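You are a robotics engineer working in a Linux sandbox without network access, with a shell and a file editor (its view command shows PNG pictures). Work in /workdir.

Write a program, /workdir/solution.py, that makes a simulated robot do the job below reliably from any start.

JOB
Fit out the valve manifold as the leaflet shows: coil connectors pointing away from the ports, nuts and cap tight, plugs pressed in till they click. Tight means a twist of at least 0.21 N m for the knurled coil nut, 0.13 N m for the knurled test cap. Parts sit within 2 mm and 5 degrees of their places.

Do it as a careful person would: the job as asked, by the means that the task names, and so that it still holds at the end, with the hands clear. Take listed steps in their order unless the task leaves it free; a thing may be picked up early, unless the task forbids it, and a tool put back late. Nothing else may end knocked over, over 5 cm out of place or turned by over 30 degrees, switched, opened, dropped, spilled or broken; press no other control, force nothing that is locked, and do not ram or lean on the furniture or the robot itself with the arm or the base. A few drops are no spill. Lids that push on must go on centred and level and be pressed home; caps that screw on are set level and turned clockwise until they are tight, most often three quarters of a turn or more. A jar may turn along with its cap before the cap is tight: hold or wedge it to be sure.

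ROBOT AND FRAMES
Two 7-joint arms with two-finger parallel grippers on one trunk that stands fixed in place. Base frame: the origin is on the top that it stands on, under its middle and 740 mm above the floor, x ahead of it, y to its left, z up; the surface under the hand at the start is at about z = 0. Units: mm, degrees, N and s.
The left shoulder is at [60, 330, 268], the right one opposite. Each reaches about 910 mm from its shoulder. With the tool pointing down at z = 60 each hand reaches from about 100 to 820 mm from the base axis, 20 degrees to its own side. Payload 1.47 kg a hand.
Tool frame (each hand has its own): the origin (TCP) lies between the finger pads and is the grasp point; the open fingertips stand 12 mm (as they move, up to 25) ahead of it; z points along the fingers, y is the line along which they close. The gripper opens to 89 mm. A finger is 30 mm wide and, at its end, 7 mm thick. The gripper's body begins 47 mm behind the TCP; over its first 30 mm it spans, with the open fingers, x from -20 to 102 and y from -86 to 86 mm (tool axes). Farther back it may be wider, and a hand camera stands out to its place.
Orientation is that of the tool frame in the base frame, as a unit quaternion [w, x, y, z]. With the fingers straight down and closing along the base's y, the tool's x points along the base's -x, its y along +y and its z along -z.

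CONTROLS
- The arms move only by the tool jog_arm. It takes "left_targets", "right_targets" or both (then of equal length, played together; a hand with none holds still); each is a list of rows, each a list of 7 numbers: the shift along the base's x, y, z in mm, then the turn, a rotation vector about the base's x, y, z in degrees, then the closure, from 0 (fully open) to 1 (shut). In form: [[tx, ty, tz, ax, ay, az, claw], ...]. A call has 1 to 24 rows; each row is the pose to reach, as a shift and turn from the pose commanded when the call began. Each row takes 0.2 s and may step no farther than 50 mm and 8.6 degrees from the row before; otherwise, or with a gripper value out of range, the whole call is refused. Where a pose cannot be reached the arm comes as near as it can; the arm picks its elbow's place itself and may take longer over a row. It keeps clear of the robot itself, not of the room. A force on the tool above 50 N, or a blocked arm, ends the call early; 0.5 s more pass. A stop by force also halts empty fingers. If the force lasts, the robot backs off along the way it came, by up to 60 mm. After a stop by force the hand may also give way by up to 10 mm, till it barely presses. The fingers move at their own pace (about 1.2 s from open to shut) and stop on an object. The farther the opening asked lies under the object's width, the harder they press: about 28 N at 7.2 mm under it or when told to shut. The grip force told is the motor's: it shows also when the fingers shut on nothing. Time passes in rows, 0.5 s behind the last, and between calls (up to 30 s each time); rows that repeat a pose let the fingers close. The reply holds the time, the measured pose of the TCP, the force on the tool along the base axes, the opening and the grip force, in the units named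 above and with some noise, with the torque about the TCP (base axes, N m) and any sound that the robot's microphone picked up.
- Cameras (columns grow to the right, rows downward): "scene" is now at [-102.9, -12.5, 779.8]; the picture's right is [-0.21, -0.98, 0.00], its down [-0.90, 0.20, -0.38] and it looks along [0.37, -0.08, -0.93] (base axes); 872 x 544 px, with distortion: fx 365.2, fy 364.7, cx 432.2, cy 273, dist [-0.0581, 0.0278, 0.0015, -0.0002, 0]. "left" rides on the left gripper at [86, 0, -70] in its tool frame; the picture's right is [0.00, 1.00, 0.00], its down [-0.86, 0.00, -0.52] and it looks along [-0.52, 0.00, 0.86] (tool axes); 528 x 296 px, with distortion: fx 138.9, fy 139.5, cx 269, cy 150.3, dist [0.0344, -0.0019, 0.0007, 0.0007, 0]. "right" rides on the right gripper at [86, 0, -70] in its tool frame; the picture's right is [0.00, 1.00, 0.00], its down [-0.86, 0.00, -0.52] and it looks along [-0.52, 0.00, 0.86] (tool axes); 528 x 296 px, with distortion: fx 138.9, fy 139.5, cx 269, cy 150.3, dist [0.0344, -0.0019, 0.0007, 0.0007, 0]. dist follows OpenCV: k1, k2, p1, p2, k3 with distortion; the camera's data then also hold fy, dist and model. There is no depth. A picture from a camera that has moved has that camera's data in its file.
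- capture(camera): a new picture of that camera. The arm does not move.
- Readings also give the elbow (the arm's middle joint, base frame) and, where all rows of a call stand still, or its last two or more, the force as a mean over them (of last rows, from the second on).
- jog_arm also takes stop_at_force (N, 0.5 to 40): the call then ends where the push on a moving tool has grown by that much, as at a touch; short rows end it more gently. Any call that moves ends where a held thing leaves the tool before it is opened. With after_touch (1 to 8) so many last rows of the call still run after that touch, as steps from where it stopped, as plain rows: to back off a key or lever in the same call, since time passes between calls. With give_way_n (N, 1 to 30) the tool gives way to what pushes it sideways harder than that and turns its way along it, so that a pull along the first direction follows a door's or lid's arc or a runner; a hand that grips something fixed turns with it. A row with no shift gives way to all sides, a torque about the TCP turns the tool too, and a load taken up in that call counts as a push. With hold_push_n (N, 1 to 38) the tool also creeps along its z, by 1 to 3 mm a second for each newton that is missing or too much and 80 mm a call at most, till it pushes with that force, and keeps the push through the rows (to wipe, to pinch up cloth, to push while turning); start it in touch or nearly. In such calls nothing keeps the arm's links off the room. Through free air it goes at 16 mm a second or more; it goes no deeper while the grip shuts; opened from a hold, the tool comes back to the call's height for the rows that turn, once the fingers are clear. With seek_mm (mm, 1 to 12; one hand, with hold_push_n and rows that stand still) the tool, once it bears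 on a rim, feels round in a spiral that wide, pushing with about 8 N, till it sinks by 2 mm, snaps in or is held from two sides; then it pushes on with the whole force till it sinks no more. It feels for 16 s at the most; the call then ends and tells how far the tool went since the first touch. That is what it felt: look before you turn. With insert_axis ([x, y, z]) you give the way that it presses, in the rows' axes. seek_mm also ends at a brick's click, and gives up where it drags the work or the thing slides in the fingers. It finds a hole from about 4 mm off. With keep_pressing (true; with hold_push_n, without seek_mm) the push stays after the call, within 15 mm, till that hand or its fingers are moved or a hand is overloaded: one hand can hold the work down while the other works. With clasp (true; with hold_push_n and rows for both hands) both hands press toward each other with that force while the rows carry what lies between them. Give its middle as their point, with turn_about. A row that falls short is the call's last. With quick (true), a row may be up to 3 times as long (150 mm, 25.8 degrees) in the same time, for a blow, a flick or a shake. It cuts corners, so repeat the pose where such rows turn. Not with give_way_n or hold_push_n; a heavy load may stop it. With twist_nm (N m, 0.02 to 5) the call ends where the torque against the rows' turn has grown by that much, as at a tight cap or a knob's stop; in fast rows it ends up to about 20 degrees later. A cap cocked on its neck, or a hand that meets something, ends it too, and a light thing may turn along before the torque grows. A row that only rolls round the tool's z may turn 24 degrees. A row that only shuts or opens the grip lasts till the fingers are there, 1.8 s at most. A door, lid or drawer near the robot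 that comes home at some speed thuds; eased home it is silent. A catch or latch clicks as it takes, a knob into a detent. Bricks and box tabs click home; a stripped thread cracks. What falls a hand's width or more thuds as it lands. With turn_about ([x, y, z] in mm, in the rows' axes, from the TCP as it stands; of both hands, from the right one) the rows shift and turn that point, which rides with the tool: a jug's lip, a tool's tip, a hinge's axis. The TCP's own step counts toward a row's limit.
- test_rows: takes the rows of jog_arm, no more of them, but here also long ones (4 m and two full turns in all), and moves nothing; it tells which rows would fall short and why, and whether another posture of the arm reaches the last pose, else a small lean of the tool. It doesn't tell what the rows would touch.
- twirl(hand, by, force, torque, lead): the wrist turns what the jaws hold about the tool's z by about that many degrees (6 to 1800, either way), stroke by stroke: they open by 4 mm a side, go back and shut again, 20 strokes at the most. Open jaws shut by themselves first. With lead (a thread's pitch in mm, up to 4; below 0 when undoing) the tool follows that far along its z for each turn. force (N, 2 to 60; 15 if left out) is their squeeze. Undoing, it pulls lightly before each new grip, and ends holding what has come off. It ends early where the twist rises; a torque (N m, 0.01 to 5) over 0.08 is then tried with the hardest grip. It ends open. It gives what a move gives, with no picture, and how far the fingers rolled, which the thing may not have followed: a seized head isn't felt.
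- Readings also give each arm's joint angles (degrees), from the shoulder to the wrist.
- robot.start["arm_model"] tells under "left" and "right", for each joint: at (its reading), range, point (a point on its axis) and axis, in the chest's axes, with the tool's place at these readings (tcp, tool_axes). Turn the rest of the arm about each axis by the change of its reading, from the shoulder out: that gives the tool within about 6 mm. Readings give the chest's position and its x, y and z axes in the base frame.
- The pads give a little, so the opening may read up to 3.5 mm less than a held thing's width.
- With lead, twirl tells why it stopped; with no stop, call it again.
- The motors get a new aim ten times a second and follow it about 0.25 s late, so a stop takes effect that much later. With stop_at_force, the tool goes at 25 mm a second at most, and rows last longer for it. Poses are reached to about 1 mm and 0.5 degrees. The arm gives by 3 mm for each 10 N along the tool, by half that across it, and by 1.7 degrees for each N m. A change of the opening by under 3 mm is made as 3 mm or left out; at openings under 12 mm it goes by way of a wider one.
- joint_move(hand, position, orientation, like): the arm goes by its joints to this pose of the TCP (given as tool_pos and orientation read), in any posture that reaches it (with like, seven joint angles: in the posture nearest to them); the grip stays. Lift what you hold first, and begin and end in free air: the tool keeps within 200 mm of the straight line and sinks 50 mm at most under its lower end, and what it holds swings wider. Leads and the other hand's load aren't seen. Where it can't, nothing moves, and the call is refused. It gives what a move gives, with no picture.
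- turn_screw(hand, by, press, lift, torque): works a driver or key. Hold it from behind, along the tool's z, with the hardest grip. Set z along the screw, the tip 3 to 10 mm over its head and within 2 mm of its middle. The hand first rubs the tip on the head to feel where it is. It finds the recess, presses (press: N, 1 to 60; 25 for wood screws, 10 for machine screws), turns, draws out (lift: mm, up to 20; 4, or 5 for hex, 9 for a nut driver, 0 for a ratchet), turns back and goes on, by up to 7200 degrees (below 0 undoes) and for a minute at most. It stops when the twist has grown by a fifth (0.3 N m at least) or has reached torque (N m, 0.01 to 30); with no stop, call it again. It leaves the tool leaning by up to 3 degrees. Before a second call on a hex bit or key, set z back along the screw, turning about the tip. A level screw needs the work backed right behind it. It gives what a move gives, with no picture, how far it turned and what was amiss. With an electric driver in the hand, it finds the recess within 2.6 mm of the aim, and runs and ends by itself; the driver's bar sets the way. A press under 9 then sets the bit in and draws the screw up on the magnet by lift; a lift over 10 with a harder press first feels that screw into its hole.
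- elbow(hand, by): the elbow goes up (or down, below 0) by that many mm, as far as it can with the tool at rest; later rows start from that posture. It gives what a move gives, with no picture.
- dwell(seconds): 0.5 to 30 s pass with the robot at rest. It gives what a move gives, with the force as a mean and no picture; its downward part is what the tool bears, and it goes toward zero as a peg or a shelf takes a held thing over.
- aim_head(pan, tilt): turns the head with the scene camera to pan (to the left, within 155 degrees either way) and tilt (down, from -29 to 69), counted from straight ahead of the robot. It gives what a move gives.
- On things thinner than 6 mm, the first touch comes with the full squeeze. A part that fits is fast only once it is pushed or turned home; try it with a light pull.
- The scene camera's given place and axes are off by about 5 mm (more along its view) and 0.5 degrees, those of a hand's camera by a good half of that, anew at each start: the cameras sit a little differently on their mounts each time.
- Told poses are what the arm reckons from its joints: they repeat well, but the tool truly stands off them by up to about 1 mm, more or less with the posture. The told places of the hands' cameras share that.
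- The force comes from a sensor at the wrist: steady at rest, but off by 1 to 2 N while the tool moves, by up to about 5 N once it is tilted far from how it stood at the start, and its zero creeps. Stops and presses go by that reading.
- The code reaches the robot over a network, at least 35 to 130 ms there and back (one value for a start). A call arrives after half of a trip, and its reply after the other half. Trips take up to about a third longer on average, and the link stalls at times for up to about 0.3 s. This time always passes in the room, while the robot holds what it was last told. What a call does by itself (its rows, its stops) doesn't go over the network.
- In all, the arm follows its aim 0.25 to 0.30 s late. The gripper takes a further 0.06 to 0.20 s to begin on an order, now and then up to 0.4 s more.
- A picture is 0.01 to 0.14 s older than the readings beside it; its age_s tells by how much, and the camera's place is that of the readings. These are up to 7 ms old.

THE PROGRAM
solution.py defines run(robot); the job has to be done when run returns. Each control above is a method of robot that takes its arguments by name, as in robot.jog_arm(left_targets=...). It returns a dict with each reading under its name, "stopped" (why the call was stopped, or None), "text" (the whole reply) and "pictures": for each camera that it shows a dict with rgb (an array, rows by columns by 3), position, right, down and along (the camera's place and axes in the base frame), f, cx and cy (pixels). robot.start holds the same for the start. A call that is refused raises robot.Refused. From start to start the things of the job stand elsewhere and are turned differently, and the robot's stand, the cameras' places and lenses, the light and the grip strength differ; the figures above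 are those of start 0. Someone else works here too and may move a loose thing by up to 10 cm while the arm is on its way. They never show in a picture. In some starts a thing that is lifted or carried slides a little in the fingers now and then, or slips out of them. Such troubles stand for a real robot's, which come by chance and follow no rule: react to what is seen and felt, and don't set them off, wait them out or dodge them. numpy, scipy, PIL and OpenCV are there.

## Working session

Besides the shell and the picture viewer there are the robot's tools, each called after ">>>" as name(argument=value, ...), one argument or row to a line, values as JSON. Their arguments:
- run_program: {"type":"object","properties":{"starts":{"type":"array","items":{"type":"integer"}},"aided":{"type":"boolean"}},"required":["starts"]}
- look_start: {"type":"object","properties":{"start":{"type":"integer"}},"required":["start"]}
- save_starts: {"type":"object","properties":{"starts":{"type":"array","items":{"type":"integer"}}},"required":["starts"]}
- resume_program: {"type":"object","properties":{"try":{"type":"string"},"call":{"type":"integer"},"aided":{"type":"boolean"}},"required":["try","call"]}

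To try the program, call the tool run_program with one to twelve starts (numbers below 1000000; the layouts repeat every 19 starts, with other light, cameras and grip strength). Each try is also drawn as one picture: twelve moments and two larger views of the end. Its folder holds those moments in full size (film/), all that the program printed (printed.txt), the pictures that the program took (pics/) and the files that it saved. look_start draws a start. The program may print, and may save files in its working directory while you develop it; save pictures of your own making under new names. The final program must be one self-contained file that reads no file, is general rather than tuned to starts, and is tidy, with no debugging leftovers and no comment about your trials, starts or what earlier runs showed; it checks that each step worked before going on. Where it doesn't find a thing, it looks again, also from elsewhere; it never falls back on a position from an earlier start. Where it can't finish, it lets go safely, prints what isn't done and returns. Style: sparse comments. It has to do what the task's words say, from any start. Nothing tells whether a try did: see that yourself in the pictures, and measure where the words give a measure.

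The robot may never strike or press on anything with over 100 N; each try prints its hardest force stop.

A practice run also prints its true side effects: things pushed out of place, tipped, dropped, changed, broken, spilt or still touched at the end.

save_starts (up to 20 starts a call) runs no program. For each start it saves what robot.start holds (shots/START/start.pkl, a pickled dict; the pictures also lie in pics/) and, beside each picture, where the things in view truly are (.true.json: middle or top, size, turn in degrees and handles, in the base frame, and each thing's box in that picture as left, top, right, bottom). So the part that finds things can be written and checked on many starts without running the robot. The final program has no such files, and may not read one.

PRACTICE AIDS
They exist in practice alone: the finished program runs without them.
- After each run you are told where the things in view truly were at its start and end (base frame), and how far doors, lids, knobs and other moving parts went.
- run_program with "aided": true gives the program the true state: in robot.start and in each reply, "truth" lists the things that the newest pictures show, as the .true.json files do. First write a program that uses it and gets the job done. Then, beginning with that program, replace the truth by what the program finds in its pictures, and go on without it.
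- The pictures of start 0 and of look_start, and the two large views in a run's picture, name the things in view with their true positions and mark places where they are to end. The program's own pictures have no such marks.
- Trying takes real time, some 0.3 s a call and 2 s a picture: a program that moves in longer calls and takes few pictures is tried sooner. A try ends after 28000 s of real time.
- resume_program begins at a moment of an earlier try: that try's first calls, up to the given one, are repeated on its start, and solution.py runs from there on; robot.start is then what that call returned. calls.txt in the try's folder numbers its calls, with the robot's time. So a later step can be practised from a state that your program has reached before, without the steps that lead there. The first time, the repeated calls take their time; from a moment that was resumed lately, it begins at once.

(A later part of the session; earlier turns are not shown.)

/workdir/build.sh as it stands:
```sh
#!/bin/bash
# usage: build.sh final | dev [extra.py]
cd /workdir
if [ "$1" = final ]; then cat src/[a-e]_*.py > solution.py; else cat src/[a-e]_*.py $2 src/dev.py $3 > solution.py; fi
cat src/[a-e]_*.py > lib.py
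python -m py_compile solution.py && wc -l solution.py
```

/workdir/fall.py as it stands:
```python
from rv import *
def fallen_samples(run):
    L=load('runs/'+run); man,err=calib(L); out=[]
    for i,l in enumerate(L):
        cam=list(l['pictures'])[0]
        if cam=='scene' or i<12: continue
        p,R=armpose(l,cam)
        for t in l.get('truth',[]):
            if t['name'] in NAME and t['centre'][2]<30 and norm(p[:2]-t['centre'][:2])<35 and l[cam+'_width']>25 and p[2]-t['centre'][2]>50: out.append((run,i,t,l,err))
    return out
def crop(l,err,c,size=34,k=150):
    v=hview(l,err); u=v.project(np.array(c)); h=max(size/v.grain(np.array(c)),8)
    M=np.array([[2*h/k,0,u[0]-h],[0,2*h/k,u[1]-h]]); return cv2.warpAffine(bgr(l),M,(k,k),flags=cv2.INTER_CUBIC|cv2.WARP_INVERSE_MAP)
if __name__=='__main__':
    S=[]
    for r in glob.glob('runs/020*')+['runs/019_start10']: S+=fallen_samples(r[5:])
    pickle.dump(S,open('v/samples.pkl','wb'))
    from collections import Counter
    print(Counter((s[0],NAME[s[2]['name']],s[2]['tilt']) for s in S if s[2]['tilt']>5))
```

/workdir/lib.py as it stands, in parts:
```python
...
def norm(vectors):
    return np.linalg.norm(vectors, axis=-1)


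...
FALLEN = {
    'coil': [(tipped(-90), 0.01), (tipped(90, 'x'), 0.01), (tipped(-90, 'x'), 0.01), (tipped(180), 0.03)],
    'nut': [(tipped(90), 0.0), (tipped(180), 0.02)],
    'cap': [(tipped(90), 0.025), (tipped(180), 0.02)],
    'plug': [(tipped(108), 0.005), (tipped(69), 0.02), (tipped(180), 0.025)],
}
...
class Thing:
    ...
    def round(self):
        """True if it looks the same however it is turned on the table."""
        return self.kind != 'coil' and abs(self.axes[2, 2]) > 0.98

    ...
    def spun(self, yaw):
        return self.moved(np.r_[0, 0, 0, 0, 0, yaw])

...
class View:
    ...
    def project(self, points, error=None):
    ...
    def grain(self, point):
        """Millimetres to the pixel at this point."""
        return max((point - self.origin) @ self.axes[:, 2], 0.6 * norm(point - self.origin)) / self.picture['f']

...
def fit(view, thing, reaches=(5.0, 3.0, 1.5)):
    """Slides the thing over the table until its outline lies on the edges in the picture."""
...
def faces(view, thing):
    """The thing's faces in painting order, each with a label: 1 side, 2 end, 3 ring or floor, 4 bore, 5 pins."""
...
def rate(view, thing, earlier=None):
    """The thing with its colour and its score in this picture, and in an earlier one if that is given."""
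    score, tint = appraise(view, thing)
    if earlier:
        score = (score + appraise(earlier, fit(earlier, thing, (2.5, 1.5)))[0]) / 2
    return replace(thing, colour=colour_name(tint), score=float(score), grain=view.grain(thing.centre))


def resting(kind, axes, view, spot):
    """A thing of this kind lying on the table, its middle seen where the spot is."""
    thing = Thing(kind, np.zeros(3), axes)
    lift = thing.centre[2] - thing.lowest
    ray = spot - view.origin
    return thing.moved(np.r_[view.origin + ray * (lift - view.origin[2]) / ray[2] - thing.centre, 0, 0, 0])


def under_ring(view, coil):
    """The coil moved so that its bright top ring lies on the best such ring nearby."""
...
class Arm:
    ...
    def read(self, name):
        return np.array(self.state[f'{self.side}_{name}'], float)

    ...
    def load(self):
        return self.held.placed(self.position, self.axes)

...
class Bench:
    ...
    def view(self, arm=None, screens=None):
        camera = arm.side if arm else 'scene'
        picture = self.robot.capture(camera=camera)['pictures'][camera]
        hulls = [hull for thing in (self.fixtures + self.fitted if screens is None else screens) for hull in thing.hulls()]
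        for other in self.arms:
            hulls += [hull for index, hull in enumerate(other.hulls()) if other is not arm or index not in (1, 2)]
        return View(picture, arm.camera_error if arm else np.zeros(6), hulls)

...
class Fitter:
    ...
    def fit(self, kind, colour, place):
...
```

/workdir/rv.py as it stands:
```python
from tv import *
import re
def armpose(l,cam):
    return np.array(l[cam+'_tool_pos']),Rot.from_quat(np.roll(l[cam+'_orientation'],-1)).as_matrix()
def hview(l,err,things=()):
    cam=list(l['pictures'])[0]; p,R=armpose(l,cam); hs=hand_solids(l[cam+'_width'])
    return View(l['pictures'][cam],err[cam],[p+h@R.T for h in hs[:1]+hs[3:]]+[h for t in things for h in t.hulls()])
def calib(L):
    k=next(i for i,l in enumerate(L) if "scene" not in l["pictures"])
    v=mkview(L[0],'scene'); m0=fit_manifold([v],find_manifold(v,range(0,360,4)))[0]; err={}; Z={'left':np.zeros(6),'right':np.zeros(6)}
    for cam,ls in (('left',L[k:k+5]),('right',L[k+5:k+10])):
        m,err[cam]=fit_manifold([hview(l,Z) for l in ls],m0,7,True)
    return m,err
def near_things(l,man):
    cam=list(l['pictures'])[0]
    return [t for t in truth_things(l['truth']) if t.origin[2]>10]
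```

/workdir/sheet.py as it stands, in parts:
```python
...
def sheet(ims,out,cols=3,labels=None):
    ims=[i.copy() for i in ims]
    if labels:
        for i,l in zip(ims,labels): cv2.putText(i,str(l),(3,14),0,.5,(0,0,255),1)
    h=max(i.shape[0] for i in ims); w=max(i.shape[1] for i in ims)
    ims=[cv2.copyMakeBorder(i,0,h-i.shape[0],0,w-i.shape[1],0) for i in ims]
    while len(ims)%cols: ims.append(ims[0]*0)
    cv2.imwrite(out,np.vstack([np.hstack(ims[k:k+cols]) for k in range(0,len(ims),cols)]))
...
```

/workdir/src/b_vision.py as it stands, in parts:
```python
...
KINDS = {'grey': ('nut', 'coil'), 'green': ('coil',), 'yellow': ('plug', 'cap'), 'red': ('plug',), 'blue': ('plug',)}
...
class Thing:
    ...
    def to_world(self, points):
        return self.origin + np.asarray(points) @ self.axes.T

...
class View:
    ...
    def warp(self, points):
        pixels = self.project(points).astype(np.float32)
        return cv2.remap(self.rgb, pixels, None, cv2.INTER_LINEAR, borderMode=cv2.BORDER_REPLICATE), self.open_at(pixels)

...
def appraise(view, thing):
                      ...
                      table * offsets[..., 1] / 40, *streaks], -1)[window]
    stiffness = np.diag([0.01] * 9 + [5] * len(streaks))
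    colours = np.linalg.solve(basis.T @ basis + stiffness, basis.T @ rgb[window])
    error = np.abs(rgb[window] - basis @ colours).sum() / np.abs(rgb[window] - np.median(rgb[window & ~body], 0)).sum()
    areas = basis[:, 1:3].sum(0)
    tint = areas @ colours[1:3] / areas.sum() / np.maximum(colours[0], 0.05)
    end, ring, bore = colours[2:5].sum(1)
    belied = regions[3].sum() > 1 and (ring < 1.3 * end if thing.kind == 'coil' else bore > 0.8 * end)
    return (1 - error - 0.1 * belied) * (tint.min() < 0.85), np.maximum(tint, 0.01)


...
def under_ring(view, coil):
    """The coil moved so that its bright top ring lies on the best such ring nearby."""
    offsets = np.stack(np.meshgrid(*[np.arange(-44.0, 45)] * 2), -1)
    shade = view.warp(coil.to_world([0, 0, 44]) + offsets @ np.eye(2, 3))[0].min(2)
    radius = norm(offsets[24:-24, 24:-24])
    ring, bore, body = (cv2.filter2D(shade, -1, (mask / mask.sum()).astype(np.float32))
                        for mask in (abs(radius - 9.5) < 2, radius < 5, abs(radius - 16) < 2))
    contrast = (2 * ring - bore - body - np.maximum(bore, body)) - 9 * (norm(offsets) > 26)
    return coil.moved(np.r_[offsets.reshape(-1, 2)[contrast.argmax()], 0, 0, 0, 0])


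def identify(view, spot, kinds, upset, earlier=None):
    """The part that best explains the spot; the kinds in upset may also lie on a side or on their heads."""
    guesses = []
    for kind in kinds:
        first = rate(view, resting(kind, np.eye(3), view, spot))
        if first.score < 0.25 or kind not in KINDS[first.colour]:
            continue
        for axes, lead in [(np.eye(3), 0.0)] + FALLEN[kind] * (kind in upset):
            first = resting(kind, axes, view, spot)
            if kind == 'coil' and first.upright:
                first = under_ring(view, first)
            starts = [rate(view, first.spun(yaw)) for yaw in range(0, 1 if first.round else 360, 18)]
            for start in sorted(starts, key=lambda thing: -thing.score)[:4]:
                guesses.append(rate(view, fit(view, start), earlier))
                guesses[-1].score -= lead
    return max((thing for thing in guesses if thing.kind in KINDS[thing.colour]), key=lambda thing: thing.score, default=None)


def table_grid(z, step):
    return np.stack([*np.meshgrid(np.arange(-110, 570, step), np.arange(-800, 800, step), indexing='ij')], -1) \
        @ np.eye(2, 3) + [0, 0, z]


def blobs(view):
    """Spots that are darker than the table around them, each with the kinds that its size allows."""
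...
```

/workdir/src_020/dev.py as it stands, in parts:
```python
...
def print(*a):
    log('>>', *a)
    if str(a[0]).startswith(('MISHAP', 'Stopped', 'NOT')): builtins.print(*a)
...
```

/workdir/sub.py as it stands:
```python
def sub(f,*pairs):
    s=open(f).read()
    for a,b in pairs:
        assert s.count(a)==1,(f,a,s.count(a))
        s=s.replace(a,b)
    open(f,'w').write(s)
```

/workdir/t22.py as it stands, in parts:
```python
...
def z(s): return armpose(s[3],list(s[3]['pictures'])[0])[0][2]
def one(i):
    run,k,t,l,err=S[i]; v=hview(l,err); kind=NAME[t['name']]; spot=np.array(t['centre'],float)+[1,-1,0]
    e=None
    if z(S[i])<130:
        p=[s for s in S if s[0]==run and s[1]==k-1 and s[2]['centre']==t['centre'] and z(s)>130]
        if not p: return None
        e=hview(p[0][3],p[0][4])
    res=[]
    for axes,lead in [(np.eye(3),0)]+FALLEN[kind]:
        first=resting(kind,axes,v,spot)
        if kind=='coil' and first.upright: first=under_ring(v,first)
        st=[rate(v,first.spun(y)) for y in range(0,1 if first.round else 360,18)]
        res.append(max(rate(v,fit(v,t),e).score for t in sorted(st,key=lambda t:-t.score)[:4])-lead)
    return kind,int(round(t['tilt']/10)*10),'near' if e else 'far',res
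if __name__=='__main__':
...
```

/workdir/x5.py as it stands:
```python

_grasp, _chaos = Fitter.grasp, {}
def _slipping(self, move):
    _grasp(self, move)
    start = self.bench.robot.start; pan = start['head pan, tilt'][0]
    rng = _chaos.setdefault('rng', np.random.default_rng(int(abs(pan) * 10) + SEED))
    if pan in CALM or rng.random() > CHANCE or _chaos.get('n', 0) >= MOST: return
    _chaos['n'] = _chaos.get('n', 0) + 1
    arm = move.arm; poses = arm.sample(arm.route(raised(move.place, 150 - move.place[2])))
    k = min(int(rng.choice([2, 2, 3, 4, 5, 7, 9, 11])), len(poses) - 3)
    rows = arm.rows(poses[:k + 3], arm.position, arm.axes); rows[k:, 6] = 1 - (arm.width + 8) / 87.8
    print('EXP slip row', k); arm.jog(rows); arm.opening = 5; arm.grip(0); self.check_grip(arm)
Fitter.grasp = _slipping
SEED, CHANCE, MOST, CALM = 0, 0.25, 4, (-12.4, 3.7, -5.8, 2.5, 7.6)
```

```bash
cd /workdir; cat > t25.py <<'E'
from fall import *
S=pickle.load(open('v/samples.pkl','rb')); ims=[]
C=[s for s in S if NAME[s[2]['name']]=='coil' and s[2]['tilt']>20]
for run,k,t,l,err in [C[i] for i in (0,1,2,3,6,12)]:
    v=hview(l,err); spot=np.array(t['centre'],float)
    for axes,lead in [(np.eye(3),0)]+FALLEN['coil']:
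        first=resting('coil',axes,v,spot)
        if first.upright: first=under_ring(v,first)
        st=[rate(v,first.spun(y)) for y in range(0,360,18)]
        b=max((rate(v,fit(v,t)) for t in sorted(st,key=lambda t:-t.score)[:4]),key=lambda t:t.score)
        K=190; im=crop(l,err,spot,48,K); u=v.project(spot); h=48/v.grain(spot)
        for pts,lab in faces(v,b):
            p=cv2.convexHull((((v.project(pts)-u)/h+1)*K/2).round().astype(np.int32)); cv2.polylines(im,[p],True,[(0,0,255),(0,255,0),(255,0,0),(0,255,255),(255,0,255)][lab-1],1)
        cv2.putText(im,'%d %.2f'%(k,b.score),(2,14),0,.5,(0,0,255)); ims.append(im)
sheet(ims,'v/a.png',5)
E
python t25.py
```

```text
(no output)
```

View /workdir/v/a.png

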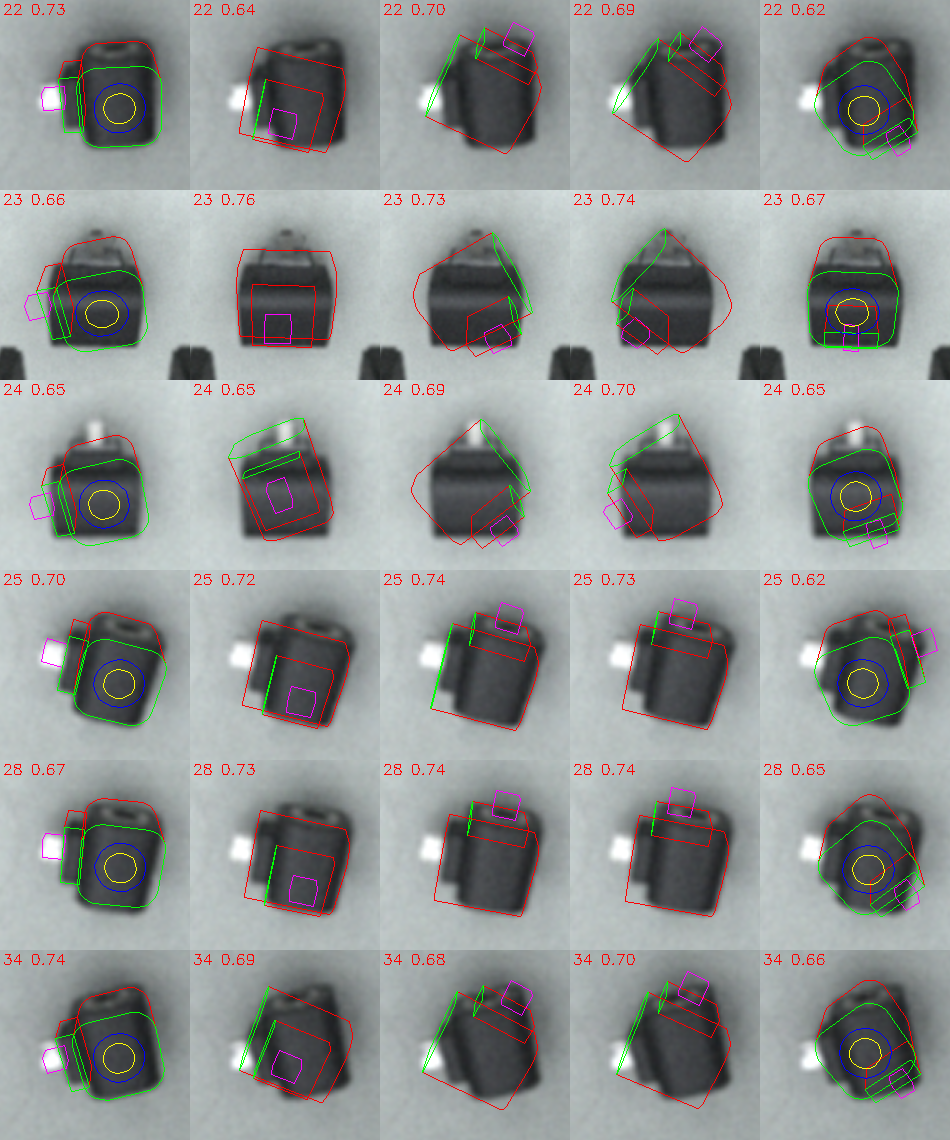

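```bash
cd /workdir; python - <<'E'
from sub import sub
s=open('src/b_vision.py').read()
a=s.index('def identify('); b=s.index('def table_grid')
s=s[:a]+'''def best_turn(view, thing, earlier):
    """The thing turned and slid on the table to where it best explains the pictures."""
    if thing.kind == 'coil' and abs(thing.axes[2, 2]) > 0.98:
        starts = [under_ring(view, thing).spun(yaw) for yaw in range(0, 360, 18)]
    else:
        starts = [fit(view, thing.spun(yaw), (6.0,)) for yaw in range(0, 1 if thing.round else 360, 24)]
    starts = sorted(starts, key=lambda start: -rate(view, start).score)[:4]
    return max((rate(view, fit(view, start), earlier) for start in starts), key=lambda guess: guess.score)


def identify(view, spot, kinds, upset, earlier=None):
    """The part that best explains the spot; the kinds in upset may also lie on a side or on their heads."""
    guesses = []
    for kind in kinds:
        first = rate(view, resting(kind, np.eye(3), view, spot))
        if first.score > 0.15 and kind in KINDS[first.colour]:
            for axes, lead in [(np.eye(3), 0.0)] + FALLEN[kind] * (kind in upset):
                guess = best_turn(view, resting(kind, axes, view, spot), earlier)
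                guesses.append(replace(guess, score=guess.score - lead))
    return max((thing for thing in guesses if thing.kind in KINDS[thing.colour]), key=lambda thing: thing.score, default=None)


'''+s[b:]
open('src/b_vision.py','w').write(s)
sub('src/b_vision.py',
("""        starts = [under_ring(view, thing).spun(yaw) for yaw in range(0, 360, 18)]
""","""        starts = list(map(under_ring(view, thing).spun, range(0, 360, 18)))
"""),
("shade = view.warp(coil.to_world([0, 0, 44]) + offsets","shade = view.warp(coil.centre + [0, 0, 22] + offsets"),
("(1 - error - 0.1 * belied)","(1 - error - belied * (0.2 if thing.upright else 0.1))"))
sub('t22.py',("""        first=resting(kind,axes,v,spot)
        if kind=='coil' and first.upright: first=under_ring(v,first)
        st=[rate(v,first.spun(y)) for y in range(0,1 if first.round else 360,18)]
        res.append(max(rate(v,fit(v,t),e).score for t in sorted(st,key=lambda t:-t.score)[:4])-lead)
""","""        res.append(best_turn(v,resting(kind,axes,v,spot),e).score-lead)
"""),
("    e=None\n","""    e=None; r=spot-v.origin; g=v.origin+r*(10-v.origin[2])/r[2]
    B=[b for b,ks in blobs(v) if kind in ks and norm(b-g)<25]
    if not B: print('no blob',run,k,kind,t['tilt'],z(S[i])); return None
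    spot=min(B,key=lambda b:norm(b-g))
"""))
E
./build.sh final; time python t22.py nut cap plug coil
```

```text
1387 solution.py
cap 0 far 10 best 0.71..0.78 wins [10  0  0] margins 2 2 2 3 3 3 3 3 4
cap 0 near 10 best 0.72..0.79 wins [10  0  0] margins 1 1 2 3 3 5 5 5 5
cap 90 far 8 best 0.75..0.79 wins [2 6 0] margins -4 -1 9 10 10 16 17 17
cap 90 near 5 best 0.75..0.78 wins [0 5 0] margins 0 4 5 6 12
cap 180 far 13 best 0.46..0.76 wins [0 6 7] margins -15 -11 -9 -4 -4 -1 9 11 16
cap 180 near 2 best 0.69..0.78 wins [0 0 2] margins 9 18
coil 0 far 16 best 0.66..0.80 wins [16  0  0  0  0] margins 1 1 2 3 3 3 3 3 4
coil 0 near 12 best 0.59..0.82 wins [12  0  0  0  0] margins 1 4 4 5 5 5 6 6 6
coil 90 far 13 best 0.77..0.83 wins [0 0 6 7 0] margins 1 1 2 2 2 2 4 6 8
coil 90 near 6 best 0.81..0.83 wins [0 0 3 3 0] margins 6 12 12 13 16 18
nut 0 far 12 best 0.81..0.88 wins [12  0  0] margins 8 9 9 10 12 12 12 12 12
nut 0 near 16 best 0.68..0.87 wins [16  0  0] margins 6 7 9 9 10 12 12 12 12
nut 90 far 13 best 0.79..0.83 wins [ 0 13  0] margins 4 5 7 7 8 9 10 11 12
nut 90 near 12 best 0.81..0.86 wins [ 0 12  0] margins 3 4 5 6 6 8 8 9 12
nut 180 far 14 best 0.68..0.86 wins [ 0  0 14] margins 4 4 7 9 12 12 13 13 15
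nut 180 near 6 best 0.82..0.85 wins [0 0 6] margins 12 13 14 14 16 19
plug 0 far 15 best 0.63..0.81 wins [14  1  0  0] margins -1 0 1 1 2 2 2 2 2
plug 0 near 26 best 0.71..0.80 wins [26  0  0  0] margins 3 3 3 3 3 3 3 3 4
plug 110 far 18 best 0.62..0.83 wins [ 2 14  2  0] margins -4 -2 -2 0 1 2 2 2 4
plug 110 near 14 best 0.64..0.82 wins [ 0 14  0  0] margins 0 0 0 3 4 4 4 4 5
real	1m43.399s
user	2m58.000s
sys	0m2.639s
```

```bash
cd /workdir; cat x3.py x5.py > v/x.py; ./build.sh dev v/x.py; python -m pyflakes solution.py 2>&1 | head; python tv.py 2>&1 | grep -E 'MISS|FALSE|WRONG' | sed -E 's/(gree|grey|yell|red|blue)(co|nu|pl|ca):[0-9.]+(\/-?[0-9]+)? ?//g' | cut -c1-150 | head -20; grep -n "fit_manifold(\[v\],m,False)" tv.py | head -1
```

```text
1537 solution.py
python3.13: No module named pyflakes
   MISS coil(103,163) FALSE grey nut(-22,299):0.69 FALSE yellow cap(531,-269):0.65 FALSE grey nut(526,-147):0.64 FALSE grey nut(567,-97):0.61 FALSE gr
   MISS coil(168,202) FALSE grey nut(526,-248):0.67 FALSE grey nut(539,-131):0.65 FALSE grey nut(56,734):0.63 FALSE grey nut(575,21):0.61 FALSE grey n
   MISS plug(104,-11)hid FALSE grey nut(576,-74):0.69 FALSE yellow cap(521,-244):0.67 FALSE grey nut(523,-123):0.63 FALSE grey nut(550,31):0.59 FALSE 
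   FALSE grey nut(257,753):0.70 FALSE grey nut(572,-23):0.68 FALSE grey nut(513,-77):0.63 FALSE yellow cap(521,-193):0.63 FALSE grey nut(544,80):0.63 
   MISS coil(222,440) MISS coil(123,207) MISS cap(286,414) MISS plug(77,-36)hid WRONGFALSE grey nut(564,193):0.68 FALSE yellow cap(522,11):0.65 FALSE 
   MISS coil(129,155) MISS plug(113,-15)hid FALSE blue plug(243,761):0.68 FALSE grey nut(302,756):0.62 FALSE yellow cap(521,-217):0.59 FALSE grey nut(
   MISS coil(245,609) MISS cap(337,446) MISS plug(81,-50)hid FALSE yellow cap(502,137):0.68 FALSE grey nut(547,326):0.66 FALSE grey nut(490,253):0.62 
   FALSE grey nut(573,-211):0.65 FALSE grey nut(519,-253):0.60 FALSE grey nut(506,-368):0.60 FALSE grey nut(554,-103):0.53
   MISS nut(309,-474) WRONGFALSE grey nut(568,-168):0.68 FALSE yellow cap(511,-329):0.67 FALSE grey nut(515,-214):0.64 FALSE grey nut(545,-63):0.61 FA
   MISS plug(108,-14)hid FALSE grey nut(538,-20):0.61 FALSE grey nut(309,747):0.60 FALSE grey nut(393,750):0.51
   MISS coil(31,106) FALSE grey nut(523,-238):0.57 FALSE grey nut(370,656):0.54 FALSE blue plug(236,734):0.52
   MISS coil(220,459)hid FALSE grey nut(538,-80):0.67 FALSE grey nut(303,764):0.56 FALSE grey nut(538,37):0.56 FALSE grey nut(561,199):0.52
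   MISS plug(115,16)hid FALSE grey nut(-22,297):0.68 FALSE blue plug(261,747):0.64 FALSE grey nut(307,745):0.62 FALSE grey nut(526,-136):0.61 FALSE gr
   MISS coil(399,359) FALSE grey nut(381,341):0.82 FALSE yellow cap(517,38):0.66 FALSE grey nut(576,219):0.65 FALSE grey nut(514,155):0.61 FALSE grey 
   MISS coil(102,-3)hid MISS nut(129,-267) FALSE yellow cap(535,-110):0.68 FALSE grey nut(533,10):0.59 FALSE grey nut(552,169):0.58 FALSE grey nut(572
   MISS nut(84,-32)hid MISS plug(118,25)hid FALSE grey nut(554,-34):0.66 FALSE grey nut(332,517):0.62 FALSE grey nut(552,83):0.52
   MISS coil(246,374) MISS coil(174,502)hid FALSE grey nut(558,34):0.70 FALSE grey nut(503,-139):0.65 FALSE grey nut(501,-22):0.65 FALSE grey nut(532,
   MISS nut(125,-1)hid FALSE grey nut(559,-76):0.69 FALSE grey nut(500,-128):0.64 FALSE grey nut(508,-247):0.62 FALSE grey nut(565,-196):0.59 FALSE gr
   MISS coil(89,117) FALSE grey nut(572,120):0.68 FALSE grey nut(511,63):0.65 FALSE grey nut(494,-51):0.65 FALSE grey nut(566,0):0.60 FALSE grey nut(5
42:        m2,_=fit_manifold([v],m,False); t2=time.time()
```

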